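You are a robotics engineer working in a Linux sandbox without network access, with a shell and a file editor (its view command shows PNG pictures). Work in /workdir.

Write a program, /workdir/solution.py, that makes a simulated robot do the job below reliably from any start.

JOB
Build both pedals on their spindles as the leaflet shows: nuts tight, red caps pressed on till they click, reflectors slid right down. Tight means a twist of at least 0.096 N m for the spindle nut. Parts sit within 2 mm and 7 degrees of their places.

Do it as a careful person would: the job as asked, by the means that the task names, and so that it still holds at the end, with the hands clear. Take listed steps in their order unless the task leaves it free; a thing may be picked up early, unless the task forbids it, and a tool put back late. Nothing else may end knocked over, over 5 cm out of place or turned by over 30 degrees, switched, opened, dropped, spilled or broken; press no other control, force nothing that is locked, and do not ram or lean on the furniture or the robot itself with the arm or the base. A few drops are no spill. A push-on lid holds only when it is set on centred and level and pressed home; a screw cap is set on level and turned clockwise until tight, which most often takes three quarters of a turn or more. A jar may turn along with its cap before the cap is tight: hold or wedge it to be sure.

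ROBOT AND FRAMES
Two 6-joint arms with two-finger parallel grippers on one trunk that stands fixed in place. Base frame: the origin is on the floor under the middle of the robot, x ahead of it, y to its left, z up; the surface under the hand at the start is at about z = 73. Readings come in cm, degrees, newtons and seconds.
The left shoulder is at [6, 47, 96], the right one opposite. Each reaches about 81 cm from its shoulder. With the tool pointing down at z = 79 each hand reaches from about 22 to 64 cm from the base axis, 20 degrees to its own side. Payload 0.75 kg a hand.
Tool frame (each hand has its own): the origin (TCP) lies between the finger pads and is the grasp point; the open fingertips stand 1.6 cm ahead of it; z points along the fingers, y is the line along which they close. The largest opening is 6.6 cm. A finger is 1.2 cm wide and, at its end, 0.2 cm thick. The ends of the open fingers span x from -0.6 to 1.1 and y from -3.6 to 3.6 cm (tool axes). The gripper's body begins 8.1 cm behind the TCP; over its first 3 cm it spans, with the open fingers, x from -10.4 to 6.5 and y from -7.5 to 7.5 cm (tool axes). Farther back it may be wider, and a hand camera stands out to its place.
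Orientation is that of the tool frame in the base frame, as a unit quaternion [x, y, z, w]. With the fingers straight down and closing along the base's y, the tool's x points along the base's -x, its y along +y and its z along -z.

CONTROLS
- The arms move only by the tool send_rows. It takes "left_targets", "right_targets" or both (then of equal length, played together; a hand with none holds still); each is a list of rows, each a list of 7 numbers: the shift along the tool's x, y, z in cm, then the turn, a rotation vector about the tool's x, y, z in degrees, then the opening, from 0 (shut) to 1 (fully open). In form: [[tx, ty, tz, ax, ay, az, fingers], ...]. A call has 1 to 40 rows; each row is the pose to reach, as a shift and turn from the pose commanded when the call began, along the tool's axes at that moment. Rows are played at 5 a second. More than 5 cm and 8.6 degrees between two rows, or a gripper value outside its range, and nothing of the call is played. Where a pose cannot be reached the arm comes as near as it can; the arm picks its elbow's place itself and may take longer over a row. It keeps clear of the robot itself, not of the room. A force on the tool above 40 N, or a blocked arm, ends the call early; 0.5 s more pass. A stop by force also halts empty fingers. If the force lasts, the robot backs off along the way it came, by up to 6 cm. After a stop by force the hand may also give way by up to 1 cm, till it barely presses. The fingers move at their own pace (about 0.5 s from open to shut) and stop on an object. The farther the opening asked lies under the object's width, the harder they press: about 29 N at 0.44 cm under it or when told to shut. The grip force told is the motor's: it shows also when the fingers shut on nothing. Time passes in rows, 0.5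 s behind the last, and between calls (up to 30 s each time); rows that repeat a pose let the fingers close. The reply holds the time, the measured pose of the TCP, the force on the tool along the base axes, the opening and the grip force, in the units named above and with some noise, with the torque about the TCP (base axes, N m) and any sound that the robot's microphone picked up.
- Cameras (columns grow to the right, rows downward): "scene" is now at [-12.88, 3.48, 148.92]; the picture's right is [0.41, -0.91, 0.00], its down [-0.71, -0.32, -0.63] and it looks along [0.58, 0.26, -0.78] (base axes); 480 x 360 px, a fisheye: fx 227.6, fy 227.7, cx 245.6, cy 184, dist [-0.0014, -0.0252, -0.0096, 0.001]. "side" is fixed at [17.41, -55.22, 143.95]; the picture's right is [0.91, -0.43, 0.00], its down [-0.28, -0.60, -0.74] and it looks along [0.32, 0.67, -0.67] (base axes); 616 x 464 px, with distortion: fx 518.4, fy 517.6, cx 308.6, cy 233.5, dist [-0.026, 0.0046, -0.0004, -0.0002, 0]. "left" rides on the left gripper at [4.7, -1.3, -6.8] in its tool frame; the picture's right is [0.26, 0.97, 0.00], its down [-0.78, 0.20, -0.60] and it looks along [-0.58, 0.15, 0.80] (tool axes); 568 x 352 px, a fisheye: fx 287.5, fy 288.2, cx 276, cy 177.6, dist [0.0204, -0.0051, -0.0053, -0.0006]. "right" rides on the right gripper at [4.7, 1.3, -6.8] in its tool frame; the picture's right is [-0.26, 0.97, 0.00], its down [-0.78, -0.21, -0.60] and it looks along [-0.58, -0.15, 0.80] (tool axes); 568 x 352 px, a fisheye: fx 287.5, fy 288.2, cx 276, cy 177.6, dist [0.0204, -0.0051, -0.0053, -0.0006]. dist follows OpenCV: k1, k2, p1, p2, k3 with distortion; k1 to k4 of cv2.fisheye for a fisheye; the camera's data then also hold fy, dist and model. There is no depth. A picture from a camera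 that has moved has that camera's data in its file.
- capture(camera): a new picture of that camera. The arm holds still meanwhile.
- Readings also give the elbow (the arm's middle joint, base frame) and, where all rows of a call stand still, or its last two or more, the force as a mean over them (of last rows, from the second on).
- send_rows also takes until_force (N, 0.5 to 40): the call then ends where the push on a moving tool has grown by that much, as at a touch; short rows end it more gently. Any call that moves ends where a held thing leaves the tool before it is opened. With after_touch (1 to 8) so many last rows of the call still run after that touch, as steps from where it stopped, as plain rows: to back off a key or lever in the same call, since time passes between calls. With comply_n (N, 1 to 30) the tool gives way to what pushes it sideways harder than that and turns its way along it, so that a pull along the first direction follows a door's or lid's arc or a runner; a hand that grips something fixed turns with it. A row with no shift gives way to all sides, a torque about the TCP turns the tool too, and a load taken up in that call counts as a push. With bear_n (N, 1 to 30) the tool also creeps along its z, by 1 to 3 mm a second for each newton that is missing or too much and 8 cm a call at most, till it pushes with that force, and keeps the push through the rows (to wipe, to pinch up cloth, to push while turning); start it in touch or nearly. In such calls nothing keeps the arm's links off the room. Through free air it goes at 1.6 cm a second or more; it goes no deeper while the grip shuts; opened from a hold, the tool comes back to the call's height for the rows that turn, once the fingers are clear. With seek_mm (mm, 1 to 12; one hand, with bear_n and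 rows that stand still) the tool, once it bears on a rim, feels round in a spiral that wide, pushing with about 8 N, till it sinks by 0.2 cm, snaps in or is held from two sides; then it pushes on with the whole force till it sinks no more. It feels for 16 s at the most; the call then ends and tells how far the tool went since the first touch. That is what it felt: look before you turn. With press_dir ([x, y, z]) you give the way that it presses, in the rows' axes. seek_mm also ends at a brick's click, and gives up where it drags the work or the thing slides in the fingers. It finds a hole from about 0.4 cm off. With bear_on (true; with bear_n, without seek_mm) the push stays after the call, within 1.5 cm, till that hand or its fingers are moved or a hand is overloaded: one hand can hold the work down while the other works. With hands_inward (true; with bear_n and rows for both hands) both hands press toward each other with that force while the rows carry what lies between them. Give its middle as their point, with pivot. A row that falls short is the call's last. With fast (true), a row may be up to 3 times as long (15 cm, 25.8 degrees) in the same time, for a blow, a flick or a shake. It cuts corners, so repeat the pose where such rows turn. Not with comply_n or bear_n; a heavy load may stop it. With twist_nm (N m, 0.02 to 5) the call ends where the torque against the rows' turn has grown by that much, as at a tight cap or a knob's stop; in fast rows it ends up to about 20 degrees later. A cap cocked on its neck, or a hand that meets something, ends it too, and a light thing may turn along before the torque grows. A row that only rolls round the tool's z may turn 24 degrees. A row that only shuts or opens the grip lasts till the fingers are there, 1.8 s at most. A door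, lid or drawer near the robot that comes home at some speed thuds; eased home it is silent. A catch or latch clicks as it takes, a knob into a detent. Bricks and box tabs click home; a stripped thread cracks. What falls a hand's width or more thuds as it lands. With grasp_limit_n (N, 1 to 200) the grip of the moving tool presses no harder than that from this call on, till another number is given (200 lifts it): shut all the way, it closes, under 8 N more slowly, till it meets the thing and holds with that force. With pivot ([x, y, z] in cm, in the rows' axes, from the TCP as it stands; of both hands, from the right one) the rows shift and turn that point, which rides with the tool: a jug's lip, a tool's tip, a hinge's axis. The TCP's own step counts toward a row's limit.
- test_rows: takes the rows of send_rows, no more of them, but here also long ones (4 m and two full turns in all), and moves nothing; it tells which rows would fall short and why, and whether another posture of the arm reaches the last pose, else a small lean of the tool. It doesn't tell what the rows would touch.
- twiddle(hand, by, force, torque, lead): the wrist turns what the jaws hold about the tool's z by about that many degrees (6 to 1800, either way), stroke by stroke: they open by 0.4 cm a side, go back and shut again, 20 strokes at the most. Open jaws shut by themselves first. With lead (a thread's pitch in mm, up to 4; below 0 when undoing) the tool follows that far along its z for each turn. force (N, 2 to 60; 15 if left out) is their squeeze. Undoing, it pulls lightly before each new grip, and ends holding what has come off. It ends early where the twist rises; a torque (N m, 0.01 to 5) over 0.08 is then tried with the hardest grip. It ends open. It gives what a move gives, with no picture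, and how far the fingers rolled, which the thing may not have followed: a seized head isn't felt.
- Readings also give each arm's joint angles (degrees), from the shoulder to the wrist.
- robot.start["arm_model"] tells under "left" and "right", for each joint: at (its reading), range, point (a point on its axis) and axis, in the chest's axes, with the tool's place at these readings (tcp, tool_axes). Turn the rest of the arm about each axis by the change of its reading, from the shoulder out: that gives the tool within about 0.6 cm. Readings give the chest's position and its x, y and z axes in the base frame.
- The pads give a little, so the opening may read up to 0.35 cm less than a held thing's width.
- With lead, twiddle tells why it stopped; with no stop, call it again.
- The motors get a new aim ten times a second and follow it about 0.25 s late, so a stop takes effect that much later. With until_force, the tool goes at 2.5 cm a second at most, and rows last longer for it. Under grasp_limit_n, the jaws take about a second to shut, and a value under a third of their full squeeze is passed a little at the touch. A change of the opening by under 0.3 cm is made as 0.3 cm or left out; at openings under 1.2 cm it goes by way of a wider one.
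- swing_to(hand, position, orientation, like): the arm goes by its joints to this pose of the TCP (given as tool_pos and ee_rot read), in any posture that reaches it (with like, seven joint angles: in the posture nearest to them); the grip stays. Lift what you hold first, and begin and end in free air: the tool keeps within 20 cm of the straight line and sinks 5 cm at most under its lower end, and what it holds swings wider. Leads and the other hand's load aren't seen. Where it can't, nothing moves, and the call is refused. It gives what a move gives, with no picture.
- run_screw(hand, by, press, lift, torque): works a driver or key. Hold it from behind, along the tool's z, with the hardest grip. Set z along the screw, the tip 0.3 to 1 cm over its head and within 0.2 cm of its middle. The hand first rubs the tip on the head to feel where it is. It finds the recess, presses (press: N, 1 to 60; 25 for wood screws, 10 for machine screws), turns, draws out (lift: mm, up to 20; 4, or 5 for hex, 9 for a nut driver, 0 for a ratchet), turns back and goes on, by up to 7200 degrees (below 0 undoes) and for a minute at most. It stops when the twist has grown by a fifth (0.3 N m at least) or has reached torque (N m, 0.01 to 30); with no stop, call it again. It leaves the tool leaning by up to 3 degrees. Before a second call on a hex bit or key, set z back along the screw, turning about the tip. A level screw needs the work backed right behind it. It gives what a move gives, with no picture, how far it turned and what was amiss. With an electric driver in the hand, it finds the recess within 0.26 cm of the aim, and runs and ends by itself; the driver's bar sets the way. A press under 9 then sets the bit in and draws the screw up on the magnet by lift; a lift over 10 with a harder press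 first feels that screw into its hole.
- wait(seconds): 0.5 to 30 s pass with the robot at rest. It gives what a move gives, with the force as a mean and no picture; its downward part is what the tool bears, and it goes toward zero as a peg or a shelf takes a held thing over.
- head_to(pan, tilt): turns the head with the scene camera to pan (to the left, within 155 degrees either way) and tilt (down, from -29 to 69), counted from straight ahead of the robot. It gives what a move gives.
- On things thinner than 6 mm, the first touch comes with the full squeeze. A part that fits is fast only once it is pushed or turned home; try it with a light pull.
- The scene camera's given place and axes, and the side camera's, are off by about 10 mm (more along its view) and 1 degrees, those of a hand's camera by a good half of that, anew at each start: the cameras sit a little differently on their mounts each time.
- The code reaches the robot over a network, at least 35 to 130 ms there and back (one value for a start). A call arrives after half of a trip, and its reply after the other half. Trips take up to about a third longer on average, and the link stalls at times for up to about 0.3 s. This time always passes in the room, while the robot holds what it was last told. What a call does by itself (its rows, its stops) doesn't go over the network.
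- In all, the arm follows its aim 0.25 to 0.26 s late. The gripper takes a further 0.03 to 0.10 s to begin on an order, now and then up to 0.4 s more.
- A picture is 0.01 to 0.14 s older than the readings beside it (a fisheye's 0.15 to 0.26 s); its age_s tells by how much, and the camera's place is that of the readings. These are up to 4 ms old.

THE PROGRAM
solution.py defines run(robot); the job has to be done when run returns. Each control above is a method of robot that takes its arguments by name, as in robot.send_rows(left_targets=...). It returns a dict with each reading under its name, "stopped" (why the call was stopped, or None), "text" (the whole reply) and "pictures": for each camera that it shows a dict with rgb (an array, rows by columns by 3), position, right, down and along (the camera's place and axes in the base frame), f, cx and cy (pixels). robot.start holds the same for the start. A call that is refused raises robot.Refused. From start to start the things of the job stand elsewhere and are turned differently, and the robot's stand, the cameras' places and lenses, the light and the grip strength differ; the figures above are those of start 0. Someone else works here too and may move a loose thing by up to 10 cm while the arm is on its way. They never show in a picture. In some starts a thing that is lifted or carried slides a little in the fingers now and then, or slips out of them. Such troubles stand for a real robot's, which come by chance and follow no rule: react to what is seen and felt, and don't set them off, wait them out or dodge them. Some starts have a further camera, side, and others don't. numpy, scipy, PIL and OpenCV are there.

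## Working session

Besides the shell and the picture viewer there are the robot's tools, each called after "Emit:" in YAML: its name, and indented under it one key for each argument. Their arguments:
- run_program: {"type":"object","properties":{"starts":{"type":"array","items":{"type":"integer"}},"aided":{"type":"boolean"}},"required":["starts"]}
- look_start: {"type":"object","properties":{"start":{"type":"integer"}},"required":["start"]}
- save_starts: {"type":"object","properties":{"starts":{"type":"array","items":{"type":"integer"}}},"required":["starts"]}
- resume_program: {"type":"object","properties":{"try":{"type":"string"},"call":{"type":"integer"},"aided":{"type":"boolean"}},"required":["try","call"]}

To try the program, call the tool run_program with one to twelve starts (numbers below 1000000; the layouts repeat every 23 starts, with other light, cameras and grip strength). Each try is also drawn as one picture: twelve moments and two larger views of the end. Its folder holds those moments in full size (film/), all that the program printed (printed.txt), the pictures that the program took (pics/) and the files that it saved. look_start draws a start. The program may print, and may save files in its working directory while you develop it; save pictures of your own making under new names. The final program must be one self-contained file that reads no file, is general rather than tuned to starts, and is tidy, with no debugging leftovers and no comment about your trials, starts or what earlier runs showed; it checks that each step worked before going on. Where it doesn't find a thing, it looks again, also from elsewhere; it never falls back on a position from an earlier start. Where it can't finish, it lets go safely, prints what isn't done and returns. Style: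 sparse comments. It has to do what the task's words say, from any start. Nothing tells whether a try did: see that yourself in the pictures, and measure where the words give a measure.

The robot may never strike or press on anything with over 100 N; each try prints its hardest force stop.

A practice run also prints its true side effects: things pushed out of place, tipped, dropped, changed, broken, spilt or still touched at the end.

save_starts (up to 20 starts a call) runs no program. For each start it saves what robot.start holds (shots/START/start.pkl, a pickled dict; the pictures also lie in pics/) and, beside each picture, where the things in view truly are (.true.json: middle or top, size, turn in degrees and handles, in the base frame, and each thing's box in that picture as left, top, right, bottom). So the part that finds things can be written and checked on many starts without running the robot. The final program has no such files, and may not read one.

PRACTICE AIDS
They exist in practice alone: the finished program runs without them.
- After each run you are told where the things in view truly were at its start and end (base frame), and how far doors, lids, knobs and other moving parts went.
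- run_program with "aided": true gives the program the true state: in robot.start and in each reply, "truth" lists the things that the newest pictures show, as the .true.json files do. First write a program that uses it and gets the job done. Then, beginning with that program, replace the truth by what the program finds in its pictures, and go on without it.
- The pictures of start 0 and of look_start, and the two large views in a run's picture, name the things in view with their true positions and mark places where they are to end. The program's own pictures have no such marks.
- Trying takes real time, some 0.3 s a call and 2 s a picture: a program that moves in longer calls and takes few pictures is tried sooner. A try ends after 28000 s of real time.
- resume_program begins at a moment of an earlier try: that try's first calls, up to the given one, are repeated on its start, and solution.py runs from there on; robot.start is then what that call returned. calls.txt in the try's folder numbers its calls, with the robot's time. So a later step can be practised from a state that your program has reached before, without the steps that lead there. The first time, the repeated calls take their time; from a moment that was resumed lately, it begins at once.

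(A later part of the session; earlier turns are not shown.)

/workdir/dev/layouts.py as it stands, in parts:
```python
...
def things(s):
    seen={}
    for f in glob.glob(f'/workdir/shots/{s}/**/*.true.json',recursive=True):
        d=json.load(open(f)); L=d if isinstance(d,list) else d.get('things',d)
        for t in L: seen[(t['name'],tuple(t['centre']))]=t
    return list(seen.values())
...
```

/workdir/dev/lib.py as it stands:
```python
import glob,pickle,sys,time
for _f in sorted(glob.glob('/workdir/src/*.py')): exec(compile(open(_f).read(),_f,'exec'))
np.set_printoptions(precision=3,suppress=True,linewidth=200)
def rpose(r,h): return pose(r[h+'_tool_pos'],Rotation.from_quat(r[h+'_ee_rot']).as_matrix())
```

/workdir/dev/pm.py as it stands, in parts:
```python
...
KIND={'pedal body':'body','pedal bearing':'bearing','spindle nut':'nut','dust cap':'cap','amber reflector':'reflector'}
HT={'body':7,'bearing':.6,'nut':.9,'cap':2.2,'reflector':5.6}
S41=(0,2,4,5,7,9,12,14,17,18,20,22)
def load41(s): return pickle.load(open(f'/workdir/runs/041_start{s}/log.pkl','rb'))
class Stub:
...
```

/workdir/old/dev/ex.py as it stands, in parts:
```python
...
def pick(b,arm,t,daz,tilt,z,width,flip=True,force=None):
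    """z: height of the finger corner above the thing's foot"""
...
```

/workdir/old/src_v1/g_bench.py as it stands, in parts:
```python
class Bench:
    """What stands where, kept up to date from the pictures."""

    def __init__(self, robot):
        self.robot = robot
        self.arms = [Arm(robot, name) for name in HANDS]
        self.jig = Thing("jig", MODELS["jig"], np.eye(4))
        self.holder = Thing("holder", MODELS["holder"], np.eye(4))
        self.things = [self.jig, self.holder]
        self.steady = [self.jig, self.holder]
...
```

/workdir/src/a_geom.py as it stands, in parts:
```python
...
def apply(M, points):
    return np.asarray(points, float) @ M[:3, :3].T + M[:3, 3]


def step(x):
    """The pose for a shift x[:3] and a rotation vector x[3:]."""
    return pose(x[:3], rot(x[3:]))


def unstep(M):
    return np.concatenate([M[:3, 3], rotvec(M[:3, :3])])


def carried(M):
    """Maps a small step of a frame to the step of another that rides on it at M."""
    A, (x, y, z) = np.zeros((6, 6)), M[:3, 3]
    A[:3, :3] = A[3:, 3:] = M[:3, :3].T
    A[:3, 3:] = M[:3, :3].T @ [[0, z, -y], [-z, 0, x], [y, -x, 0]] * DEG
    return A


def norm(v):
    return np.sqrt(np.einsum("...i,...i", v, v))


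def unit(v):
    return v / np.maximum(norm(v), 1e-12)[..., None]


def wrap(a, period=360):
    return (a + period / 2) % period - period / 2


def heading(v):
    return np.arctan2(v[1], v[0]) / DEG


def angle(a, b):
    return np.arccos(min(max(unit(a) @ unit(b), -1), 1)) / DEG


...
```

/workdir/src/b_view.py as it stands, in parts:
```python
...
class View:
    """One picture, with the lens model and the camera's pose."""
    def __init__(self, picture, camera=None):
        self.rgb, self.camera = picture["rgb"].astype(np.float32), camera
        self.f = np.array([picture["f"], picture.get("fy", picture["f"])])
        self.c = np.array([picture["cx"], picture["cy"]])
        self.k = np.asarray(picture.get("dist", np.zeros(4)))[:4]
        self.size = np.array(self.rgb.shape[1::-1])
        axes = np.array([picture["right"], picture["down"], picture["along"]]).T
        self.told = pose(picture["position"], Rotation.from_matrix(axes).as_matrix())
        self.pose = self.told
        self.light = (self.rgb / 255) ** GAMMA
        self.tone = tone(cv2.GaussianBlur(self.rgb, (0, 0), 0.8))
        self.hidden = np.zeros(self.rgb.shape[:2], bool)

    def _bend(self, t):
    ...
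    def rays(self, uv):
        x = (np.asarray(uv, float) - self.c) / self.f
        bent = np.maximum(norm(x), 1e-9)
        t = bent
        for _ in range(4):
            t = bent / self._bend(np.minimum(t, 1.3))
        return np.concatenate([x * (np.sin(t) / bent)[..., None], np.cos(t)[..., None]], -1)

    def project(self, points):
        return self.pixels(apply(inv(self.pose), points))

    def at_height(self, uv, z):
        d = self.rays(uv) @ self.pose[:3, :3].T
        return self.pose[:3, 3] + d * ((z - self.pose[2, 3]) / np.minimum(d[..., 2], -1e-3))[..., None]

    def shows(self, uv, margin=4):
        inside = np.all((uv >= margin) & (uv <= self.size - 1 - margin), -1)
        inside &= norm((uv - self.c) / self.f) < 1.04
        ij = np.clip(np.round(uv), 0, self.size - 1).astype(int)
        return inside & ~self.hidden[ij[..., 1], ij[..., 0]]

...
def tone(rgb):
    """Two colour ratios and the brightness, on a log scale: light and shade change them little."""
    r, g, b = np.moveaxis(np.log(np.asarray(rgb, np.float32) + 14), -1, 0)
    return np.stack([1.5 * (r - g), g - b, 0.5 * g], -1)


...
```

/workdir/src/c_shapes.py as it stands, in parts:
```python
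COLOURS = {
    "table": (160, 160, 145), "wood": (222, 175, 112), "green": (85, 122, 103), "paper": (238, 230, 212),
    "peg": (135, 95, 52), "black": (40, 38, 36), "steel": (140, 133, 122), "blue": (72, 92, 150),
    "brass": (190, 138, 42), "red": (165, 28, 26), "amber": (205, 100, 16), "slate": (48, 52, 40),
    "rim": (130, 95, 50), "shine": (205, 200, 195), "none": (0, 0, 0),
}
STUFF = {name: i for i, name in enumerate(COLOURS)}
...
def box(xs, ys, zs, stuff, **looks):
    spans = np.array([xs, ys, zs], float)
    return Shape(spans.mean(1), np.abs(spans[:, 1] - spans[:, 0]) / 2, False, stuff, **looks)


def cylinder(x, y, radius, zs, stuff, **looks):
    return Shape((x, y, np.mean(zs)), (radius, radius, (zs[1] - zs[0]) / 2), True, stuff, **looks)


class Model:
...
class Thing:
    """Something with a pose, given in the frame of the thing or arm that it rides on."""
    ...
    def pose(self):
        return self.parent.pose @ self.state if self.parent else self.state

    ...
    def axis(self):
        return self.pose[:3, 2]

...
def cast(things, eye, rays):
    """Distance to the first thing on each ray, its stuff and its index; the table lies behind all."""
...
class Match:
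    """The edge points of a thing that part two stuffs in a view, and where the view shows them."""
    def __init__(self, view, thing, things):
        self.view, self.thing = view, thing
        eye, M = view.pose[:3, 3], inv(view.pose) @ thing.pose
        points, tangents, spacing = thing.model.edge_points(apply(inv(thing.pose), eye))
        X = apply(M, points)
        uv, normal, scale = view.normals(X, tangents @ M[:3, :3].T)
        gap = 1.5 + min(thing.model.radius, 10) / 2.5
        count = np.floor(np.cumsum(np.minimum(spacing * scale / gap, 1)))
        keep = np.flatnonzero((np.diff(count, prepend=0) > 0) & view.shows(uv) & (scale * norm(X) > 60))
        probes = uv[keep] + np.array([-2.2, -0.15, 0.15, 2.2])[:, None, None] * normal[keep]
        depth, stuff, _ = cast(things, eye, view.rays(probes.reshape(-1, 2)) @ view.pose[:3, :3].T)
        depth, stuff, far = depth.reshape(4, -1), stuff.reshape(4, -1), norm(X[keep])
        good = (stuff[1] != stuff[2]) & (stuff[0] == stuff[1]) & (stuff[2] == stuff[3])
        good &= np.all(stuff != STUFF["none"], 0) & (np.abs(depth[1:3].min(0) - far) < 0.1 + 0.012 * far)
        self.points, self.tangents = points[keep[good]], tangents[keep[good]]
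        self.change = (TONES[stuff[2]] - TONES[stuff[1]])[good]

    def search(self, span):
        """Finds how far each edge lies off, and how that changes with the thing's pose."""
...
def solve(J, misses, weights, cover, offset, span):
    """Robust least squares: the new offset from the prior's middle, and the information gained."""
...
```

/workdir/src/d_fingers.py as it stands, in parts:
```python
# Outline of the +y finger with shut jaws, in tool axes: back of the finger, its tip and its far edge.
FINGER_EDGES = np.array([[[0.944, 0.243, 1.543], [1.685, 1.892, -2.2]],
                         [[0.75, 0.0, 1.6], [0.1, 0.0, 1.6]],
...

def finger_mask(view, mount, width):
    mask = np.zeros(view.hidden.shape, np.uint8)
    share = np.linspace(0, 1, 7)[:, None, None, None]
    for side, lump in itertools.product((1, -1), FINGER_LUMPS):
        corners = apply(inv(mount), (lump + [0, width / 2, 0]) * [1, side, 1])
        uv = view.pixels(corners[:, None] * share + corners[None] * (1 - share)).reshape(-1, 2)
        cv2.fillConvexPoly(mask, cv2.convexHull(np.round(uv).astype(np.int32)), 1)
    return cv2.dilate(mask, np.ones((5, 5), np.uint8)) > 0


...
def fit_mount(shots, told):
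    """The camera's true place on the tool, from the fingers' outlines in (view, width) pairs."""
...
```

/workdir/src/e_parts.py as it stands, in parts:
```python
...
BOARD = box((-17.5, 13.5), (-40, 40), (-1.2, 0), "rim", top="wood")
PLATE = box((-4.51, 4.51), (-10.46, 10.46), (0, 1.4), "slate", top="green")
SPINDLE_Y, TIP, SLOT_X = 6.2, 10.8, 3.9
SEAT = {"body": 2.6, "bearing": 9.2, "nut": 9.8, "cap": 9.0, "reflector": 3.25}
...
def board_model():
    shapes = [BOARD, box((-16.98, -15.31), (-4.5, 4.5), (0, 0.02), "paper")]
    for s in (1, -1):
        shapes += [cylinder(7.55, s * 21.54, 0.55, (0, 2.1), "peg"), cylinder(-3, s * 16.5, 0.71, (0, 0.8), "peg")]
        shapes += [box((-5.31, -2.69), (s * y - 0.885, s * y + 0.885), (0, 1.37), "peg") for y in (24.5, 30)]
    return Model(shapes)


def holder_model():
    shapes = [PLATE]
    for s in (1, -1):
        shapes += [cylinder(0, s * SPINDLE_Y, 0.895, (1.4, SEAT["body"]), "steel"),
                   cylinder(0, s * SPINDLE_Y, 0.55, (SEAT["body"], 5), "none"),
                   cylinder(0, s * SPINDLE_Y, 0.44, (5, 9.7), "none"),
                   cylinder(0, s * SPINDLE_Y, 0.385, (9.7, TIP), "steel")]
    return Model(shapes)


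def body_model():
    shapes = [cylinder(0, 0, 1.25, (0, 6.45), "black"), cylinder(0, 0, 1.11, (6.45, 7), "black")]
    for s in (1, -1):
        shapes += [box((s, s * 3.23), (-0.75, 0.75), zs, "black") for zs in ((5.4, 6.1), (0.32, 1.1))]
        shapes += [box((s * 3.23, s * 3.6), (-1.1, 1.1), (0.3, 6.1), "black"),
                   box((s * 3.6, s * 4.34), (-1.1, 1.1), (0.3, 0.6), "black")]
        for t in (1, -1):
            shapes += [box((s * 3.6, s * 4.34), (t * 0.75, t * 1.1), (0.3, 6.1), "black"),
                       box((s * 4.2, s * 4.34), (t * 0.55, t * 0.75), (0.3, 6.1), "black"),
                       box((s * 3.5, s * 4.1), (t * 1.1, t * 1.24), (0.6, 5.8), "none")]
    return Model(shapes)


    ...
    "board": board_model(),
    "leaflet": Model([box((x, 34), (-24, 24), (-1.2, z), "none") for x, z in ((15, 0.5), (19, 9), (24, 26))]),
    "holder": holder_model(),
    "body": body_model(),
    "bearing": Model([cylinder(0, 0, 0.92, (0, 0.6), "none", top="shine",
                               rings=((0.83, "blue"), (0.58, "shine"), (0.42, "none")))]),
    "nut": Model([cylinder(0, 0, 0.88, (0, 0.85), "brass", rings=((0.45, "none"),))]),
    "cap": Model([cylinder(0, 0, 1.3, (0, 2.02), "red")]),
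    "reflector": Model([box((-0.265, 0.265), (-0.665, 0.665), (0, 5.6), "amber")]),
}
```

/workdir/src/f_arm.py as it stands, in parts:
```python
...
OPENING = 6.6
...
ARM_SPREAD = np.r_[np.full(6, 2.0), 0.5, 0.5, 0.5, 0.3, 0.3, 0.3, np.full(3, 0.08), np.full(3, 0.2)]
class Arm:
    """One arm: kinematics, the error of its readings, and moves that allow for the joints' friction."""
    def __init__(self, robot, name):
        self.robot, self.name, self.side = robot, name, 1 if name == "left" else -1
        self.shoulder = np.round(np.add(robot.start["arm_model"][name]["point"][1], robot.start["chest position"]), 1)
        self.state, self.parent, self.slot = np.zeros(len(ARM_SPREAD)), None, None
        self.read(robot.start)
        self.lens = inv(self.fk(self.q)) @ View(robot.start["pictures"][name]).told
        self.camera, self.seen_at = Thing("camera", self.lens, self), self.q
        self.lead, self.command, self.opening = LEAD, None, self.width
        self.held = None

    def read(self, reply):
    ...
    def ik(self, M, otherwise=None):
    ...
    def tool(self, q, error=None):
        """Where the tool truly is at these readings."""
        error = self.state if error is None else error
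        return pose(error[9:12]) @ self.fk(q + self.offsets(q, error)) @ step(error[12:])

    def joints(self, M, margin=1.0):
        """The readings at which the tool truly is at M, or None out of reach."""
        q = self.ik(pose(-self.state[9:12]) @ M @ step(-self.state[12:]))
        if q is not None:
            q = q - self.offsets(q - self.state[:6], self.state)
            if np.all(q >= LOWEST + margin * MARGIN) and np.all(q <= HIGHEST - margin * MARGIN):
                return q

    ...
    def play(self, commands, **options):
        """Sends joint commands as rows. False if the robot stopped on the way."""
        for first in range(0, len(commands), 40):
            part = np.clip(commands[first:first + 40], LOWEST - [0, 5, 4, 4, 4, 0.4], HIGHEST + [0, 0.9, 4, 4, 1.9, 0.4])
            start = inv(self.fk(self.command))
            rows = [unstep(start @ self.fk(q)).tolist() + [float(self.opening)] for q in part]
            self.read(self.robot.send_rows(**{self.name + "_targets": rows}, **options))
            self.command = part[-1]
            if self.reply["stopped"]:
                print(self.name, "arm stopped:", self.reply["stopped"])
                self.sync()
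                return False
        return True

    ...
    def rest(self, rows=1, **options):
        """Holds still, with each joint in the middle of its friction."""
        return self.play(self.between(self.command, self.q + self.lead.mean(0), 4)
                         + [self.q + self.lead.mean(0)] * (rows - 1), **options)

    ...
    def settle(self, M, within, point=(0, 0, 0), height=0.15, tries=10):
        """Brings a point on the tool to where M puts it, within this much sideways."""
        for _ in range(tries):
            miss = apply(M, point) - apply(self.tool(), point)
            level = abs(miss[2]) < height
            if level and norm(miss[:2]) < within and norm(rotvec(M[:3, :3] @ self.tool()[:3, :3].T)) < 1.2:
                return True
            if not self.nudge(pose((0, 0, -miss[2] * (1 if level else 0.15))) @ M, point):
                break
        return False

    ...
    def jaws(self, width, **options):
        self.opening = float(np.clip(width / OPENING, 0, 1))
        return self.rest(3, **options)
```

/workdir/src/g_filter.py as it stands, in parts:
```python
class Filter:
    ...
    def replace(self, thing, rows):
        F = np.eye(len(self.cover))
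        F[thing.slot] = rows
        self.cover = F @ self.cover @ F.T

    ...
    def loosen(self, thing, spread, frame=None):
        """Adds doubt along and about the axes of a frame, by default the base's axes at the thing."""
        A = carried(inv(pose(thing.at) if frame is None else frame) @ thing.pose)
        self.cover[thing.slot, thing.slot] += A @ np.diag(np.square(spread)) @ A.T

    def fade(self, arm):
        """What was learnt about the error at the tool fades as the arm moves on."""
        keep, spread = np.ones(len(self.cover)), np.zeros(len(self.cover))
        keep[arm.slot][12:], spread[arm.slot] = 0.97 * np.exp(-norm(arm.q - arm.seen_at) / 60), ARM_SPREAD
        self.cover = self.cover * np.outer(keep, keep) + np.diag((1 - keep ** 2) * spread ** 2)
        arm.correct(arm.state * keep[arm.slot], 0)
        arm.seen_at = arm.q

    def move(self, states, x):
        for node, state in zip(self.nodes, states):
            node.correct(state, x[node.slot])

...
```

```bash
cd /workdir/runs; sed -n '9,24p' 028_start0/printed.txt | cut -c1-230; echo; cut -c1-200 040_start0/printed.txt | head -32; grep -h sink 01[1-4]_start0/printed.txt | cut -c1-300 | head
```

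```text
([5.9, -15.2, 5.8], 'yaw', 19.0, 'tilt', 0, [2.2, 9.3])
  92 LOOK 13 align sup 0.82 [ 0.3  -0.27 -0.13] ('body', 0.75, ([-12.9 ,  -6.18,  11.45]), 'moved', ([-0.01,  0.02,  0.  ]), 'tilt', ([-0.7, -0.2]), 121.2)
settle True 3 [-0.04  0.01  8.48]
  97 LOOK 14 align sup 0.78 [ 0.06 -0.03 -0.01] ('body', 0.74, ([-13.35,  -5.75,  11.08]), 'moved', ([-0.,  0.,  0.]), 'tilt', ([0.1, 0.1]), 120.6)
settle True 0 [0.01 0.   8.47]
([-13.1, -5.7, 14.8], 'yaw', 120.0, 'tilt', 1, [11.2, 18.4]) [-13.361  -5.755   0.003]
113   sink (4,-7,805) (3,-2,749) (11,8,725) (0,2,679) (1,-9,615) (5,-7,588) (4,-4,532) (1,-11,485) (-4,-7,430) (4,-8,377) (1,-6,319) (6,-2,278) (-7,-3,233) (-6,-3,231) (-6,-2,231) (-5,-2,231) [-10.1  -9.9   7.3]
118   sink (12,11,239) (11,10,240) (10,9,240) (13,12,240) [5.9 1.9 5.5]
127   sink (17,2,238) (17,4,237) (16,6,238) (16,6,238) [-6.6 -5.6  6.9]
133   sink (-4,7,236) (1,7,235) (0,9,234) (-1,9,233) [-2.1 -1.6  7.3]
140   sink (11,7,238) (13,10,237) (14,11,237) (14,11,237) [ 1.1 -4.5 10.1]
146   sink (12,-9,240) (6,4,238) (5,5,238) (6,5,238) [-4.7 -2.6  4.6]
155   sink (-5,1,231) (-4,3,230) (-4,3,230) (-4,4,229) [-7.  -7.8  7.8]
169   sink (10,-5,234) (-8,-9,183) (-7,-6,148) (-4,-7,130) (1,-7,108) (0,-5,90) (-5,-8,56) (-4,-9,14) (-8,-5,-23) [-5.8 -5.5  5.3]
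True
 171 LOOK 15 down sup 0.73 [0.01 0.06 0.14] ('body', 0.69, ([-13.39,  -5.78,   2.55]), 'moved', ([ 0.06, -0.05,  0.04]), 'tilt', ([-0.2,  0.3]), 121.1)

 179 LOOK 17 over sup 0.80 [0.02 0.25 0.15]
182 hub [-0.07 -0.01  8.  ] 2.44 [5.6 6.8 3.8] -0.01 [-13.2, -5.8] 121.0 1 2.6
184 spin [-0.09 -0.04  8.17] 2.44 [-11.9 -11.4   0. ] 0.05 [-13.2, -5.8] 110.0 1 2.7
186 spin [-0.08 -0.05  8.11] 2.44 [-6.1 -6.9  2.1] 0.03 [-13.2, -5.8] 100.0 1 2.7
188 spin [-0.11 -0.01  8.02] 2.44 [-3.4 -2.8 -2.5] 0.06 [-13.2, -5.8] 90.0 1 2.6
191 up [ 0.08 -0.01 11.26] 2.44 [-6.2 -5.2 -2. ] 0.01 [-13.0, -5.8] 90.0 0 5.8
194 low [ 0.08  0.03 10.76] 2.44 [-0.1  0.9  3.5] 0.0 [-13.0, -5.8] 90.0 0 5.4
196 released [ 0.15 -0.02 10.77] 3.44 [ 2.5  2.4 -0. ] 0.0 [-13.1, -5.8] 90.0 4 5.1
199 regrip [ 0.18 -0.09 10.78] 3.44 [ 4.5  4.1 -0.1] 0.01 [-13.1, -5.8] 90.0 4 5.1
204 up [-0.1   0.05 10.98] 2.44 [-9.4 -9.7 -1.7] -0.01 [-13.2, -5.7] 90.0 2 5.5
207 low [-0.    0.11 10.62] 2.44 [-9.1 -8.1  0.8] 0.01 [-13.1, -5.7] 90.0 2 5.1
209 released [ 0.01  0.07 10.52] 3.44 [6.8 7.1 0.6] 0.02 [-13.2, -5.8] 90.0 4 4.9
212 regrip [ 0.05  0.12 10.49] 3.44 [7.4 7.9 0.8] 0.0 [-13.2, -5.8] 90.0 4 4.9
220 up [-0.18 -0.11 11.24] 2.4 [-0.7 -2.1 -1.6] 0.02 [-13.3, -5.7] 90.0 2 5.9
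223 low [-0.15 -0.13 10.53] 2.4 [ 1.2 -1.5 -1.3] 0.05 [-13.3, -5.7] 90.0 2 5.2
225 released [-0.24 -0.18 10.24] 3.4 [8.2 8.6 0.1] 0.0 [-13.2, -5.8] 90.0 0 2.6
233 up [-0.1  -0.19 11.05] 2.42 [-4.1 -4.7 -0.2] 0.0 [-13.2, -5.8] 90.0 0 5.6
236 low [-0.07 -0.17 10.51] 2.4 [-2.3 -2.2  3.6] 0.03 [-13.1, -5.8] 90.0 0 5.1
238 released [-0.17 -0.27 10.1 ] 3.4 [7.6 8.6 0.3] 0.01 [-13.2, -5.8] 90.0 0 2.6
246 up [ 0.06  0.05 10.85] 2.44 [1.9 1.9 0.2] 0.0 [-13.0, -5.7] 88.0 2 5.4
249 low [ 0.08  0.03 10.44] 2.44 [-13.7 -14.3   3.4] 0.02 [-13.0, -5.7] 88.0 2 5.0
251 released [ 0.13  0.01 10.39] 3.42 [ 1.8  1.5 -0.6] -0.02 [-13.1, -5.8] 87.0 4 4.9
254 regrip [ 0.11  0.06 10.5 ] 3.42 [-2.4 -2.7 -1.3] 0.01 [-13.1, -5.8] 85.0 4 4.9
50   sink (-18,-2,798) (8,-5,762) (-10,7,722) (1,-4,670) [-1.6 -0.9  0.5]
69   sink (21,4,278) (11,-14,247) (17,10,241) (-3,1,202) (7,5,177) (2,0,151) (3,1,98) [-3.  -3.4  1.5]
76   sink (2,-1,54) (0,4,32) (-2,7,0) (4,4,-13) (6,6,-14) (7,5,-14) (8,6,-14) [-5.  -5.6  4.9]
122   sink (-3,6,206) (13,2,176) (5,10,166) (3,10,163) (3,10,163) (3,10,162) [-5.4 -2.5  6. ]
131   sink (1,-2,163) (3,2,160) (3,2,161) (3,3,161) [-7.5 -4.1  5.1]
140   sink (-5,-1,164) (6,3,160) (6,4,160) (7,4,161) [-12.1  -7.3   5.1]
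151   sink (-6,-11,191) (0,-5,175) (-6,-3,163) (-1,-1,159) (0,-1,159) (1,-1,160) [-10.6  -7.5   4.3]
159   sink (13,6,166) (11,8,165) (8,9,163) [-7.1 -6.1  4. ]
168   sink (7,-7,165) (2,2,160) (4,1,159) (3,1,159) [-8.3 -4.5  3.5]
177   sink (-8,4,161) (-7,5,161) (-6,5,161) (1,11,157) [-13.8 -11.5   5.8]
```

```bash
cd /workdir; python - <<'E'
s=open('src/d_fingers.py').read()
a=s.index('FINGER_EDGES ='); b=s.index('def finger_mask')
s=s[:a]+'''FINGER_EDGES = np.array([[[0.824, 0.243, 1.543], [1.565, 1.892, -2.2]],
                         [[0.63, 0.0, 1.6], [-0.02, 0.0, 1.6]],
                         [[-0.234, 0.01, 1.4], [-2.226, 0.569, -4.014]]])
FINGER_INWARD = np.array([[0.1, -0.3, -0.5], [0, 0.1, -0.5], [0.3, 0.3, 0]])
FINGER_LUMPS = [np.array(lump) for lump in (
    [[0.83, 0, 1.6], [0.83, 0.22, 1.6], [-0.17, 0, 1.6], [-0.17, 0.22, 1.6], [1.83, 0.5, -3.6], [1.83, 2.5, -3.6],
     [-3.2, 0.85, -6.7], [-3.2, 3.0, -6.7]],
    [[x, y, z] for x, z in ((1.8, -3.5), (2.45, -4.3), (2.5, -5.0), (1.8, -6.6), (-3.2, -6.6)) for y in (0.6, 3.1)])]
FINGERTIP = np.array([0.33, 0, 1.6])


'''+s[b:]
open('src/d_fingers.py','w').write(s)
s=open('src/e_parts.py').read()
s=s.replace('(-16.98, -15.31)','(-16.97, -15.33)').replace('(-10.46, 10.46), (0, 1.4)','(-10.48, 10.48), (0, 1.38)').replace('0.55, (0, 2.1)','0.57, (0, 2.04)').replace('(s * y - 0.885, s * y + 0.885), (0, 1.37)','(s * y - 0.92, s * y + 0.92), (0, 1.4)')
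s=s.replace('0.895, (1.4, SEAT','0.9, (1.38, SEAT').replace('0.385, (9.7','0.37, (9.7').replace('1.11, (6.45','1.1, (6.45').replace('(-0.75, 0.75), zs, "black") for zs in ((5.4, 6.1), (0.32, 1.1))','(-0.78, 0.78), zs, "black") for zs in ((5.38, 6.1), (0.27, 1.1))').replace('4.34','4.36').replace('(0.3, 6.1)','(0.27, 6.1)').replace('(0.3, 0.6)','(0.27, 0.6)')
s=s.replace('(-0.265, 0.265), (-0.665, 0.665)','(-0.25, 0.25), (-0.67, 0.67)')
s=s.replace('''    "leaflet": Model([box((x, 34), (-24, 24), (-1.2, z), "none") for x, z in ((15, 0.5), (19, 9), (24, 26))]),
''','''    "surroundings": Model([box((x, 34), (-24, 24), (-1.2, z), "none") for x, z in ((15, 0.5), (19, 9), (24, 26))]
                          + [box((-45, 30), (s * 46, s * 60), (-1.2, 12), "none") for s in (1, -1)]),
    "hand": Model([box((-1, 1.4), (-2.8, 2.8), (-1, 1.6), "none"), box((-3, 2.5), (-5, 5), (-8, -1), "none"),
                   box((-4, 4), (-8, 8), (-13, -7.5), "none"), box((-10.4, 6.5), (-3, 3), (-13, -7), "none"),
                   cylinder(0, 0, 4.5, (-24, -13), "none")]),
''')
s=s.replace('''Model([cylinder(0, 0, 0.92, (0, 0.6), "none", top="shine",
                               rings=((0.83, "blue"), (0.58, "shine"), (0.42, "none")))]),''','''Model([cylinder(0, 0, 0.95, (0, 0.6), "none"),
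                      cylinder(0, 0, 0.95, (0, 0.61), "none", top="shine", rings=((0.83, "blue"), (0.58, "shine")))]),''')
s=s.replace('''Model([cylinder(0, 0, 0.95, (0, 0.6), "none"),
                      cylinder(0, 0, 0.95, (0, 0.61), "none", top="shine", rings=((0.83, "blue"), (0.58, "shine")))]),''','''Model([cylinder(0, 0, 0.95, (0, 0.6), "shine", rings=((0.83, "blue"), (0.58, "shine")))]),''')
open('src/e_parts.py','w').write(s)
s=open('src/c_shapes.py').read()
s=s.replace('"shine": (205, 200, 195)','"shine": (115, 108, 98)').replace('"green": (85, 122, 103)','"green": (104, 123, 101)').replace('"red": (165, 28, 26)','"red": (165, 42, 32)').replace('"black": (40, 38, 36)','"black": (46, 41, 35)').replace('"table": (160, 160, 145)','"table": (178, 175, 152)')
s=s.replace('''        good &= np.all(stuff != STUFF["none"], 0) & (np.abs(depth[1:3].min(0) - far) < 0.1 + 0.012 * far)
''','''        good &= np.all(stuff != STUFF["none"], 0) & (np.abs(depth[1:3].min(0) - far) < 0.1 + 0.012 * far)
        good &= np.all(stuff != STUFF["shine"], 0) | np.any(stuff == STUFF["blue"], 0)
''').replace('''good = (stuff[1] != stuff[2]) & (stuff[0] == stuff[1]) & (stuff[2] == stuff[3])''','''good = (stuff[1] != stuff[2]) & ((stuff[0] == stuff[1]) & (stuff[2] == stuff[3]) | (thing.kind == "bearing"))''')
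open('src/c_shapes.py','w').write(s)
E
cat > dev/cover.py <<'E'
from pm import *
L,st=load41(0); a=Arm(Stub(st),'left'); v=View(L[2][3]); v.hidden=finger_mask(v,a.lens,6.6)
G=np.array([(x,y,74.5) for x in np.arange(29,72,2.) for y in np.arange(-3,42,2.)]); C=[]
for x,y,z,daz,tilt,flip in itertools.product(range(30,62,4),range(8,37,4),(96,),(-60,-40,-20,20,40),(10,20,30,40),(True,)):
    p=np.array([x,y,z]); M=pose(p,aim(heading(p-a.shoulder)-daz,tilt,flip)); q=a.joints(M,4)
    if q is None: continue
    v.pose=M@a.lens; d=G-v.pose[:3,3]; C.append(((x,y,z,daz,tilt),v.shows(v.project(G),28)*np.clip((42-norm(d))/10,0,1)))
n=np.zeros(len(G)); f=lambda n:np.sum(1-.3**n); pick=[]
for k in range(5): c=max(C,key=lambda c:f(n+c[1])); n=n+c[1]; pick.append(c)
for it in range(3):
    for k in range(5): n=n-pick[k][1]; pick[k]=max(C,key=lambda c:f(n+c[1])); n=n+pick[k][1]
print([c[0] for c in pick]); print('\n'.join(''.join(str(int(x+.3)) for x in r) for r in n.reshape(22,-1)[::-1,::-1]))
E
cd dev; OMP_NUM_THREADS=1 python cover.py
```

```text
[(50, 8, 96, -20, 30), (58, 16, 96, -20, 30), (42, 32, 96, -20, 40), (42, 8, 96, 40, 30), (58, 36, 96, -20, 30)]
00111111100011111111100
11111222221111111111100
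11112222222111111111100
11112222222221111111100
11122222212222223211110
11111122212222223332221
11222222222222222333221
22222222232222222332221
22222222222111222232221
22222222332211222232221
22222222333212222223222
12222223333343333333222
12222223333333333333222
12222233333333333332222
12222233334433333222222
12222223334323322222222
01111222233322222222222
11111112222222222222221
11111112222222222222211
11111112222221122211111
11111111111222111111111
11111111111111111001111
```

```bash
cd /workdir; cat > src/h_find.py <<'E'
def coloured(view, kind):
    """The pixels that have the colour of this kind of thing."""
    red, yellow, light = np.moveaxis(view.tone - view.tint, -1, 0)
    if kind == "cap":
        return red - yellow > 0.5
    if kind == "reflector":
        return (red > 0.75) & (yellow > 0.65)
    if kind == "nut":
        return (yellow - 0.9 * red > 0.19) & (yellow > 0.42) & (red < 0.72)
    if kind == "bearing":
        return ndimage.binary_fill_holes((yellow < 0.03) & (light > 2))
    if kind == "holder":
        return (red < -0.1) & (yellow > 0.05)
    if kind == "board":
        return (red > 0.17) & (red < 0.75) & (yellow > 0.27)
    return (light < 2.28) & (red > -0.02) & (red < 0.36) & (yellow < 0.29)


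def seen_through(view, uv, things):
    return cast(things, view.pose[:3, 3], view.rays(uv) @ view.pose[:3, :3].T)


def grid(xs, ys):
    return np.stack(np.meshgrid(xs, ys, indexing="ij"), -1).reshape(-1, 2)


def board_pose(view):
    """The board's pose from its outline in a wide view, or None."""
    xs, ys = np.arange(25, 90, 0.4), np.arange(-60, 60, 0.4)
    xy = grid(xs, ys)
    uv = view.project(np.c_[xy, np.full(len(xy), TABLE + 1.2)])
    ij = np.clip(np.round(uv), 0, view.size - 1).astype(int)
    wood = (coloured(view, "board")[ij[:, 1], ij[:, 0]] & view.shows(uv)).reshape(len(xs), -1)
    labels, count = ndimage.label(ndimage.binary_opening(wood, iterations=3))
    if count:
        points = xy[labels.ravel() == 1 + np.argmax(np.bincount(labels.ravel())[1:])]
        corners = cv2.boxPoints(cv2.minAreaRect(points.astype(np.float32)))
        short, long = sorted(np.diff(corners[:3], axis=0), key=norm)
        if abs(norm(short) - 2 * BOARD.half[0]) < 5 and abs(norm(long) - 2 * BOARD.half[1]) < 5:
            R = rz(wrap(heading(long) + 90, 180))
            return pose(np.r_[corners.mean(0), TABLE + 0.6] - R @ BOARD.centre, R)


def resting_turns(kind, uneven):
    """The ways in which a part may lie, the upright ones first."""
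    if kind == "holder":
        return [rz(a) for a in range(-40, 41, 10)]
    if kind in ("body", "reflector"):
        flat = rx(90) if kind == "body" else ry(90)
        return [rz(a) for a in range(0, 180, 15)] + [rz(a) @ flat for a in range(0, 360, 15)]
    return [np.eye(3)] + [rz(a) @ ry(tilt) for tilt in ((28, 52, 90) if uneven else (90,))
                          for a in range(0, 180 if tilt == 90 else 360, 30)]


class Window:
    """The pixels of a view around a place, for comparing a part's silhouette with its colour."""

    def __init__(self, view, kind, place, others):
        self.view, self.middle = view, view.project(place)
        half = 1.5 * MODELS[kind].radius * view.f[0] / norm(place - view.pose[:3, 3]) + 4
        line = np.arange(-int(half), half, int(half / 18) + 1)
        uv = np.round(self.middle) + grid(line, line)
        uv = uv[view.shows(uv, 0)].astype(int)
        self.depth, stuff, which = seen_through(view, uv, others)
        plain = (stuff != STUFF["none"]) & np.array([t.kind != kind for t in others] + [True])[which]
        self.uv, self.depth = uv[plain], self.depth[plain]
        self.rays = view.rays(self.uv) @ view.pose[:3, :3].T
        self.mask = coloured(view, kind)[self.uv[:, 1], self.uv[:, 0]]

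    def compare(self, thing):
        """Overlap, union and the level shift that would bring the silhouette onto the colour."""
        depth, stuff, _ = cast([thing], self.view.pose[:3, 3], self.rays)
        shown = depth < np.minimum(self.depth + 0.3, 200)
        known = ~shown | (stuff != STUFF["none"])
        shift = np.zeros(3)
        if shown.any() and self.mask.any():
            centres = np.array([self.uv[shown].mean(0), self.uv[self.mask].mean(0)])
            shift = np.diff(self.view.at_height(centres, thing.middle[2]), axis=0)[0]
        return np.r_[np.sum(shown & self.mask & known), np.sum((shown | self.mask) & known), shift]


def overlap(windows, thing):
    counts = np.array([window.compare(thing) for window in windows])
    shares = counts[:, :2] / np.maximum(counts[:, 1:2], 40)
    return shares[:, 0].sum() / max(shares[:, 1].sum(), 0.3), shares[:, 1] @ counts[:, 2:] / max(shares[:, 1].sum(), 0.3)


def refine(thing, views, others, spread):
    """Fits a thing's edges in several views. Returns the share of them that agree."""
    guess, x = thing.state, np.zeros(6)
    A = carried(pose(R=guess[:3, :3]))
    for span in (7, 5, 3, 3):
        matches = [m for m in (Match(view, thing, others + [thing]) for view in views) if len(m.points)]
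        if not matches:
            return 0
        for m in matches:
            m.search(span)
        x, _ = solve(np.vstack([m.slopes for m in matches]), np.concatenate([m.misses for m in matches]), 0.3,
                     A @ np.diag(np.square(spread)) @ A.T, x, span)
        thing.state = guess @ step(x)
    return np.average([m.support() for m in matches], weights=[len(m.points) for m in matches])


def hollow(cap, views, end):
    """How much darker the cap's inner wall looks than its rim, if that end (0 or 1) is the open one."""
    a = np.arange(0, 360, 10) * DEG
    ring, outward = np.c_[np.cos(a), np.sin(a), 0 * a], 2 * end - 1
    darker = []
    for view in views:
        sight = unit(apply(inv(cap.pose), view.pose[:3, 3]) - cap.model.middle)
        if 0.3 < outward * sight[2] < 0.985:
            far = ring[ring @ unit(sight * [1, 1, 0]) < -0.5]
            points = [radius * far + (0, 0, 2.1 * end - outward * depth) for radius, depth in ((1.22, 0), (1.1, 0.5))]
            uv = view.project(apply(cap.pose, points))
            if view.shows(uv).all():
                rim, wall = np.log(cv2.remap(view.rgb[..., 0], uv.astype(np.float32), None, cv2.INTER_LINEAR) + 5)
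                darker.append(np.median(rim - wall))
    return np.median(darker) if darker else None


E
cat > src/i_bench.py <<'E'
AT_REST = (0.3, 0.3, 0.02, 0.1, 0.1, 6)
ASKEW = (0.3, 0.3, 0.2, 6, 6, 6)


class Bench(Filter):
    """What stands where, kept up to date from the pictures."""

    def __init__(self, robot):
        super().__init__()
        self.robot, self.arms = robot, [Arm(robot, name) for name in ("left", "right")]
        for arm in self.arms:
            self.add(arm, ARM_SPREAD)
            self.add(arm.camera, np.zeros(6))
        self.things, self.lost = [], []
        self.board = self.holder = self.surroundings = None

    def new(self, kind, parent, state, spread):
        thing = self.add(Thing(kind, state, parent), spread)
        self.things.append(thing)
        return thing

    def scene(self, arm=None):
        """All that may hide something from this arm's camera, or be in its way."""
        return self.things + [self.surroundings] + [Thing("hand", a.pose) for a in self.arms if a is not arm]

    def ground(self, points):
        """The height of the table, the board or the holder's plate under these points."""
        z = np.full(len(points), TABLE)
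        for thing, shape in ((self.board, BOARD), (self.holder, PLATE)):
            if thing in self.things:
                over = np.all(np.abs(apply(inv(thing.pose), points) - shape.centre)[:, :2] < shape.half[:2], 1)
                z[over] = thing.at[2] + shape.centre[2] + shape.half[2]
        return z

    def uneven(self, place, radius):
        return np.ptp(self.ground(place + radius * np.array([rz(a)[0] for a in range(0, 360, 30)]))) > 0

    def put(self, thing, M, spread):
        """Takes a loose thing to lie at M."""
        parent = self.board if self.ground(apply(M, [thing.model.middle]))[0] > TABLE else None
        self.place(thing, parent, inv(parent.pose) @ M if parent else M, spread)
        if thing in self.lost:
            self.lost.remove(thing)
            self.things.append(thing)

    def lose(self, thing):
        if thing in self.things:
            self.things.remove(thing)
            self.lost.append(thing)

    def snap(self, arm):
        arm.rest()
        view = View(self.robot.capture(camera=arm.name)["pictures"][arm.name], arm.camera)
        arm.q = arm.ik(view.told @ inv(arm.lens), arm.q)
        return view

    def calibrate(self, arm):
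        """Finds the camera's true place on the tool."""
        shots = []
        for width in (OPENING, 3.2):
            arm.jaws(width)
            shots.append((self.snap(arm), arm.width))
        arm.camera.state, cover, support = fit_mount(shots, arm.lens)
        self.cover[arm.camera.slot, arm.camera.slot] = cover + np.diag([1e-3] * 3 + [0] * 3)
        return support > 0.7

    def look(self, arm):
        """Takes a picture and fits all that it shows; view.support tells how well each thing agrees."""
        view = self.snap(arm)
        self.fade(arm)
        view.hidden = finger_mask(view, arm.camera.state, arm.width)
        scene = self.scene(arm)
        firm = [t for t in self.things if t.parent is not arm and self.own_doubt(t) < 0.12 or t is self.board]
        view.support = self.lock_on(view, firm, scene) if not arm.locked else self.try_fit(view, firm, scene, 0)
        arm.locked = bool(view.support)
        if not arm.locked:
            return view
        for thing in self.things:
            if thing not in firm:
                view.support.update(self.try_fit(view, [thing], scene, 0))
            if view.support.get(thing, 1) < GOOD and thing.kind != "board":
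                view.support.update(self.try_fit(view, [thing], scene, 0.6, self.play(thing)))
        uv = grid(np.arange(5, view.size[0], 16), np.arange(5, view.size[1], 16))
        uv = uv[view.shows(uv) & (seen_through(view, uv, scene)[1] == STUFF["wood"])]
        if len(uv) > 30:
            arm.tint = np.median(view.tone[uv[:, 1], uv[:, 0]], 0) - TONES[STUFF["wood"]]
        view.tint = arm.tint
        return view

    def own_doubt(self, thing):
        return np.sqrt(np.trace(self.cover[thing.slot, thing.slot][:3, :3]))

    def play(self, thing):
        """How a thing may have moved unnoticed: spreads, and the frame that they hold in."""
        if thing.parent in self.arms:
            return (0.25, 0.02, 0.25, 0.5, 6, 0.5), thing.parent.pose
        if thing.parent in (None, self.board):
            return (0.5, 0.5, 0.01, 0.1, 0.1, 4), None
        return (0.05, 0.05, 0.4, 1, 1, 8), None

    def try_fit(self, view, things, scene, least, play=None, start=None):
        """A fit that is taken back unless it reaches this support."""
        states, cover = [node.state for node in self.nodes], self.cover.copy()
        if play:
            self.loosen(things[0], *play)
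        matches = self.fit(view, things, scene, start)
        agreeing = sum(m.support() * len(m.points) for m in matches)
        if least and agreeing < max(least * sum(len(m.points) for m in matches), 12):
            self.move(states, np.zeros(len(cover)))
            self.cover, view.pose = cover, view.camera.pose
            return {}
        return {m.thing: m.support() for m in matches}

    def lock_on(self, view, things, scene):
        """The first fit for an arm, from several guesses at its errors."""
        random = np.random.default_rng(0)
        for attempt in range(12):
            start = random.multivariate_normal(np.zeros(len(self.cover)), self.cover, check_valid="ignore")
            support = self.try_fit(view, things, scene, 0.65, start=start * min(attempt, 1))
            if support:
                return support
        return {}

    def strays(self, view, kind, arm):
        """Places where the view shows this kind's colour and no known thing explains it."""
        model = MODELS[kind]
        labels, count = ndimage.label(ndimage.binary_closing(coloured(view, kind), iterations=2) & ~view.hidden)
        scene, places = self.scene(arm), []
        for label in np.flatnonzero(np.bincount(labels.ravel()) >= 14)[1:]:
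            uv = np.argwhere(labels == label)[:, ::-1]
            every = len(uv) // 300 + 1
            uv = uv[::every]
            _, stuff, which = seen_through(view, uv, scene)
            uv = uv[(stuff != STUFF["none"]) & np.array([t.kind != kind for t in scene] + [True])[which]]
            if len(uv) < 0.5 * len(stuff) and kind != "body" or len(uv) * every < 14:
                continue
            height = min(model.middle[2], 3.2) if kind != "holder" else 1.4
            place = view.at_height(uv.mean(0), TABLE + 1.2 + height)
            place = view.at_height(uv.mean(0), self.ground(place[None])[0] + height)
            area = len(uv) * every * (norm(place - view.pose[:3, 3]) / view.f[0]) ** 2
            size = np.sort(model.high - model.low)
            x, y, _ = apply(inv(self.board.pose), place)
            if 0.2 * size[0] * size[1] < area < 3 * size[1] * size[2] and -33 < x < 15 and abs(y) < 42:
                places.append((area, place))
        return [place for _, place in sorted(places, key=lambda p: -p[0])]

    def identify(self, kind, place, views):
        """The pose in which a part near this place agrees best with the views: score, pose, spread."""
        others, uneven = self.things + [self.surroundings], self.uneven(place, 2.2)
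        views = sorted((v for v in views if v.shows(v.project(place), 8)), key=lambda v: norm(v.pose[:3, 3] - place))
        windows = [w for w in (Window(view, kind, place, others) for view in views[:4]) if w.mask.sum() > 5]
        views, tries = [window.view for window in windows], []
        for R in resting_turns(kind, uneven) if windows else ():
            thing, middle = Thing(kind, pose(R=R)), place
            for _ in range(3):
                points = (thing.model.points - thing.model.middle) @ R.T + middle
                lowest = points[points[:, 2] < points[:, 2].min() + 0.1]
                middle = middle + EZ * (np.median(self.ground(lowest)) - points[:, 2].min())
                thing.state = pose(middle - R @ thing.model.middle, R)
                score, shift = overlap(windows, thing)
                middle = middle + shift
            tries.append((score + 0.04 * (R[2, 2] > 0.99), thing))
        best = 0, None, None
        for _, thing in sorted(tries, key=lambda t: -t[0])[:4]:
            upright = thing.axis[2] > 0.99
            spread = ASKEW if uneven and not upright else AT_REST
            support = refine(thing, views, others, np.multiply(spread, 2))
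            score = 0.6 * overlap(windows, thing)[0] + 0.4 * support + 0.03 * upright
            if score > best[0]:
                best = score, thing, spread
        score, thing, spread = best
        if thing and kind == "cap":
            top, foot = hollow(thing, views, 1), hollow(thing, views, 0)
            if (0.2 if top is None else top) > (0.2 if foot is None else foot):
                thing.state = thing.state @ pose(2 * thing.model.middle, rx(180))
        return score, thing and thing.state, spread

    def recover(self, views):
        """Looks for the lost things in these (view, arm) pairs."""
        for kind in dict.fromkeys(thing.kind for thing in self.lost):
            tried = []
            for view, arm in views:
                for place in self.strays(view, kind, arm):
                    lost = [thing for thing in self.lost if thing.kind == kind]
                    if lost and all(norm(place - other) > 1.2 for other in tried):
                        tried.append(place)
                        score, M, spread = self.identify(kind, place, [v for v, _ in views])
                        if score > 0.55:
                            self.put(min(lost, key=lambda thing: norm(thing.at - place)), M, spread)


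E
python - <<'E'
s=open('/workdir/src/b_view.py').read()
s=s.replace('''        self.hidden = np.zeros(self.rgb.shape[:2], bool)
''','''        self.hidden, self.tint, self.support = np.zeros(self.rgb.shape[:2], bool), np.zeros(3), {}
''')
open('/workdir/src/b_view.py','w').write(s)
s=open('/workdir/src/f_arm.py').read()
s=s.replace('''        self.held = None
''','''        self.held, self.locked, self.tint = None, False, np.zeros(3)
''').replace('self.tool()','self.pose').replace('[float(self.opening)]','[float(self.opening / OPENING)]').replace('float(np.clip(width / OPENING, 0, 1))','float(np.clip(width, 0, OPENING))')
open('/workdir/src/f_arm.py','w').write(s)
E
cat > dev/e6.py <<'E'
from pm import *
def run(s):
    L,st=load41(s); tr=L[0][4]; b=Bench(Stub(st)); y0=np.mean([t['centre'][1] for t in tr if t['name']=='pedal bearing']); O=pose((58.5,y0,74.2))
    M=board_pose(View(L[0][3])); print(s,'board',unstep(inv(O)@M).round(1),end=' ')
    b.board=b.new('board',None,M,(1.5,1.5,.001,.001,.001,2)); b.surroundings=Thing('surroundings',np.eye(4),b.board); b.holder=b.new('holder',b.board,np.eye(4),(.06,.06,.001,.001,.001,.3))
    for k,P in STANDS.items():
        for p in P:
            for sd in(1,-1): b.new(k,b.board,pose(np.multiply(p,[1,sd,1]),rz(90)),(.03,.03,.02,.3,.3,1))
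    for k in('body','cap','nut')*2: b.lose(b.new(k,None,np.eye(4),np.zeros(6)))
    views=[]
    for a in b.arms:
        n=a.name; E=[e for e in L if e[0]==n]; a.camera.state,C,sup=fit_mount([(View(e[3]),e[2][n+'_width']) for e in (E[1],E[0])],a.lens); b.cover[a.camera.slot,a.camera.slot]=C+np.diag([1e-3]*3+[0]*3)
        for e in [E[3],E[2],E[1]]+E[4:7]:
            def snap(arm): a.read(e[2]); v=View(e[3],a.camera); a.q=a.ik(v.told@inv(a.lens),a.q); return v
            b.snap=snap; v=b.look(a); views.append((v,a))
            if v.support.get(b.board,0)<.6: print('LOW',v.support)
        a.pose=pose((30,32*a.side,100),aim(0,0,True))
    t0=time.time(); b.recover(views); print('%.1fs'%(time.time()-t0),'lost',[t.kind for t in b.lost]); W=O@inv(b.board.pose)
    for t in b.things[8:]:
        c=apply(W@t.pose,(0,0,HT[t.kind]/2)); T=min((x for x in tr if KIND.get(x['name'])==t.kind),key=lambda x:norm(x['centre']-c)); tilt=angle(t.axis,EZ)
        d=c-T['centre']; yaw=wrap(heading((W@t.pose)[:,0])-T['yaw'],180) if t.kind=='body' else heading(t.axis) if 3<tilt<177 else 0
        if norm(d)>.17 or abs(tilt-T['tilt'])>2 or abs(yaw)>2: print('    ',t.kind,d.round(2),'tilt',round(tilt),T['tilt'],'yaw',round(yaw))
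_h=hollow
def hollow(*a):
    r=_h(*a); r is not None and print('h%d %.2f'%(a[2],r),end=' '); return r
import lib; lib.hollow=hollow
for s in sys.argv[1:] or S41: run(int(s))
E
cd dev; OMP_NUM_THREADS=1 python e6.py
```

```text
0 board [-1.7 -0.9 -0.   0.   0.   0. ] h1 0.43 h1 -0.01 3.4s lost ['nut']
     body [-0.29 -0.25  0.04] tilt 0 0 yaw 0
     body [-0.25 -0.57  0.06] tilt 0 0 yaw -1
     cap [-0.26 -0.21 -0.18] tilt 180 180 yaw 0
2 board [-0.1  1.  -0.   0.   0.  -0.4] h1 -0.07 h1 -0.09 2.7s lost ['nut']
     body [ 0.21  0.31 -0.  ] tilt 0 0 yaw 2
     cap [-0.02 -0.07  0.04] tilt 26 28 yaw -180
4 board [-0.1 -0.1 -0.   0.   0.   0. ] h1 -0.09 h1 -0.08 2.5s lost []
     body [ 0.26  0.18 -0.01] tilt 0 0 yaw 0
     cap [ 0.11  0.31 -0.02] tilt 0 0 yaw 0
     nut [-0.03  0.16  0.05] tilt 0 0 yaw 0
     nut [ 0.08 -0.03 -0.15] tilt 91 90 yaw -1
5 board [-1.4 -0.3 -0.   0.   0.  -0.7] h1 -0.11 h1 -0.02 2.4s lost []
     body [-0.4  -0.25  0.  ] tilt 0 0 yaw -1
     body [-0.36 -0.8   0.02] tilt 0 0 yaw -1
     cap [-0.43 -0.31 -0.01] tilt 0 0 yaw 0
     cap [-0.12 -0.06  0.16] tilt 3 0 yaw 66
     nut [-0.68 -0.42  0.05] tilt 0 0 yaw 0
     nut [-0.02 -0.1   0.03] tilt 49 0 yaw -44
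7 board [-1.3  0.7 -0.   0.   0.  -0.8] h1 -0.03 h1 -0.06 2.5s lost []
     body [-0.31 -0.29  0.01] tilt 0 0 yaw -2
     body [ 0.09 -0.22  0.03] tilt 0 0 yaw -1
     cap [-0.1  -0.22 -0.  ] tilt 0 0 yaw 0
     nut [-0.1  -0.17  0.04] tilt 0 0 yaw 0
9 board [-1.7  0.9 -0.   0.   0.   0.5] h1 -0.09 h1 0.01 2.4s lost ['nut', 'nut']
     body [-0.21 -0.15  0.03] tilt 0 0 yaw 0
     body [-0.22 -0.1   0.02] tilt 0 0 yaw 0
     cap [-0.11 -0.16  0.02] tilt 0 0 yaw 0
12 board [ 2.   0.4 -0.   0.   0.   0.5] h1 0.16 h1 -0.12 2.5s lost []
     body [0.28 0.5  0.02] tilt 0 0 yaw 0
     cap [ 0.11  0.34 -0.02] tilt 0 0 yaw 0
     cap [-0.21  0.   -0.01] tilt 13 0 yaw -24
     nut [ 0.18  0.37 -0.26] tilt 92 90 yaw 6
14 board [-1.2  2.1 -0.   0.   0.   0.3] h1 0.46 h1 -0.11 2.4s lost []
     body [0.21 0.82 0.04] tilt 0 0 yaw 1
     cap [ 0.26  0.65 -0.18] tilt 180 180 yaw 0
     nut [0.45 0.76 0.05] tilt 0 0 yaw 0
17 board [-2.9 -0.7 -0.   0.   0.   0. ] h1 0.04 h1 0.28 3.0s lost ['nut']
     body [-1.13 -1.06  0.03] tilt 0 0 yaw -1
     cap [-1.   -0.45 -0.17] tilt 180 180 yaw 0
18 board [-3.3 -1.9 -0.   0.   0.  -1.1] h1 0.06 h1 -0.10 2.9s lost []
     body [-0.85 -2.09 -0.01] tilt 0 0 yaw -2
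     body [-1.47 -2.36 -0.01] tilt 0 0 yaw -3
     cap [-0.83 -1.28 -0.04] tilt 0 0 yaw 0
     cap [-0.19 -0.13  0.01] tilt 0 0 yaw 0
     nut [-1.44 -1.03  0.05] tilt 0 0 yaw 0
20 board [-1.6  0.9 -0.   0.   0.   1.1] h1 -0.07 h1 -0.03 2.3s lost []
     body [-0.21 -0.11  0.  ] tilt 0 0 yaw 0
     nut [-0.14  0.1   0.08] tilt 53 50 yaw 179
     nut [-0.17 -0.06  0.04] tilt 0 0 yaw 0
22 board [-1.6  1.1 -0.   0.   0.   0.5] h1 0.05 h1 0.63 2.3s lost ['nut']
     body [-0.15 -0.1  -0.02] tilt 0 0 yaw 0
     body [-0.3   0.3   0.02] tilt 0 0 yaw 1
     cap [-0.06  0.17  0.  ] tilt 0 0 yaw 0
     cap [-0.13 -0.01 -0.19] tilt 180 180 yaw 0
     nut [-0.19  0.21  0.47] tilt 54 51 yaw 174
```

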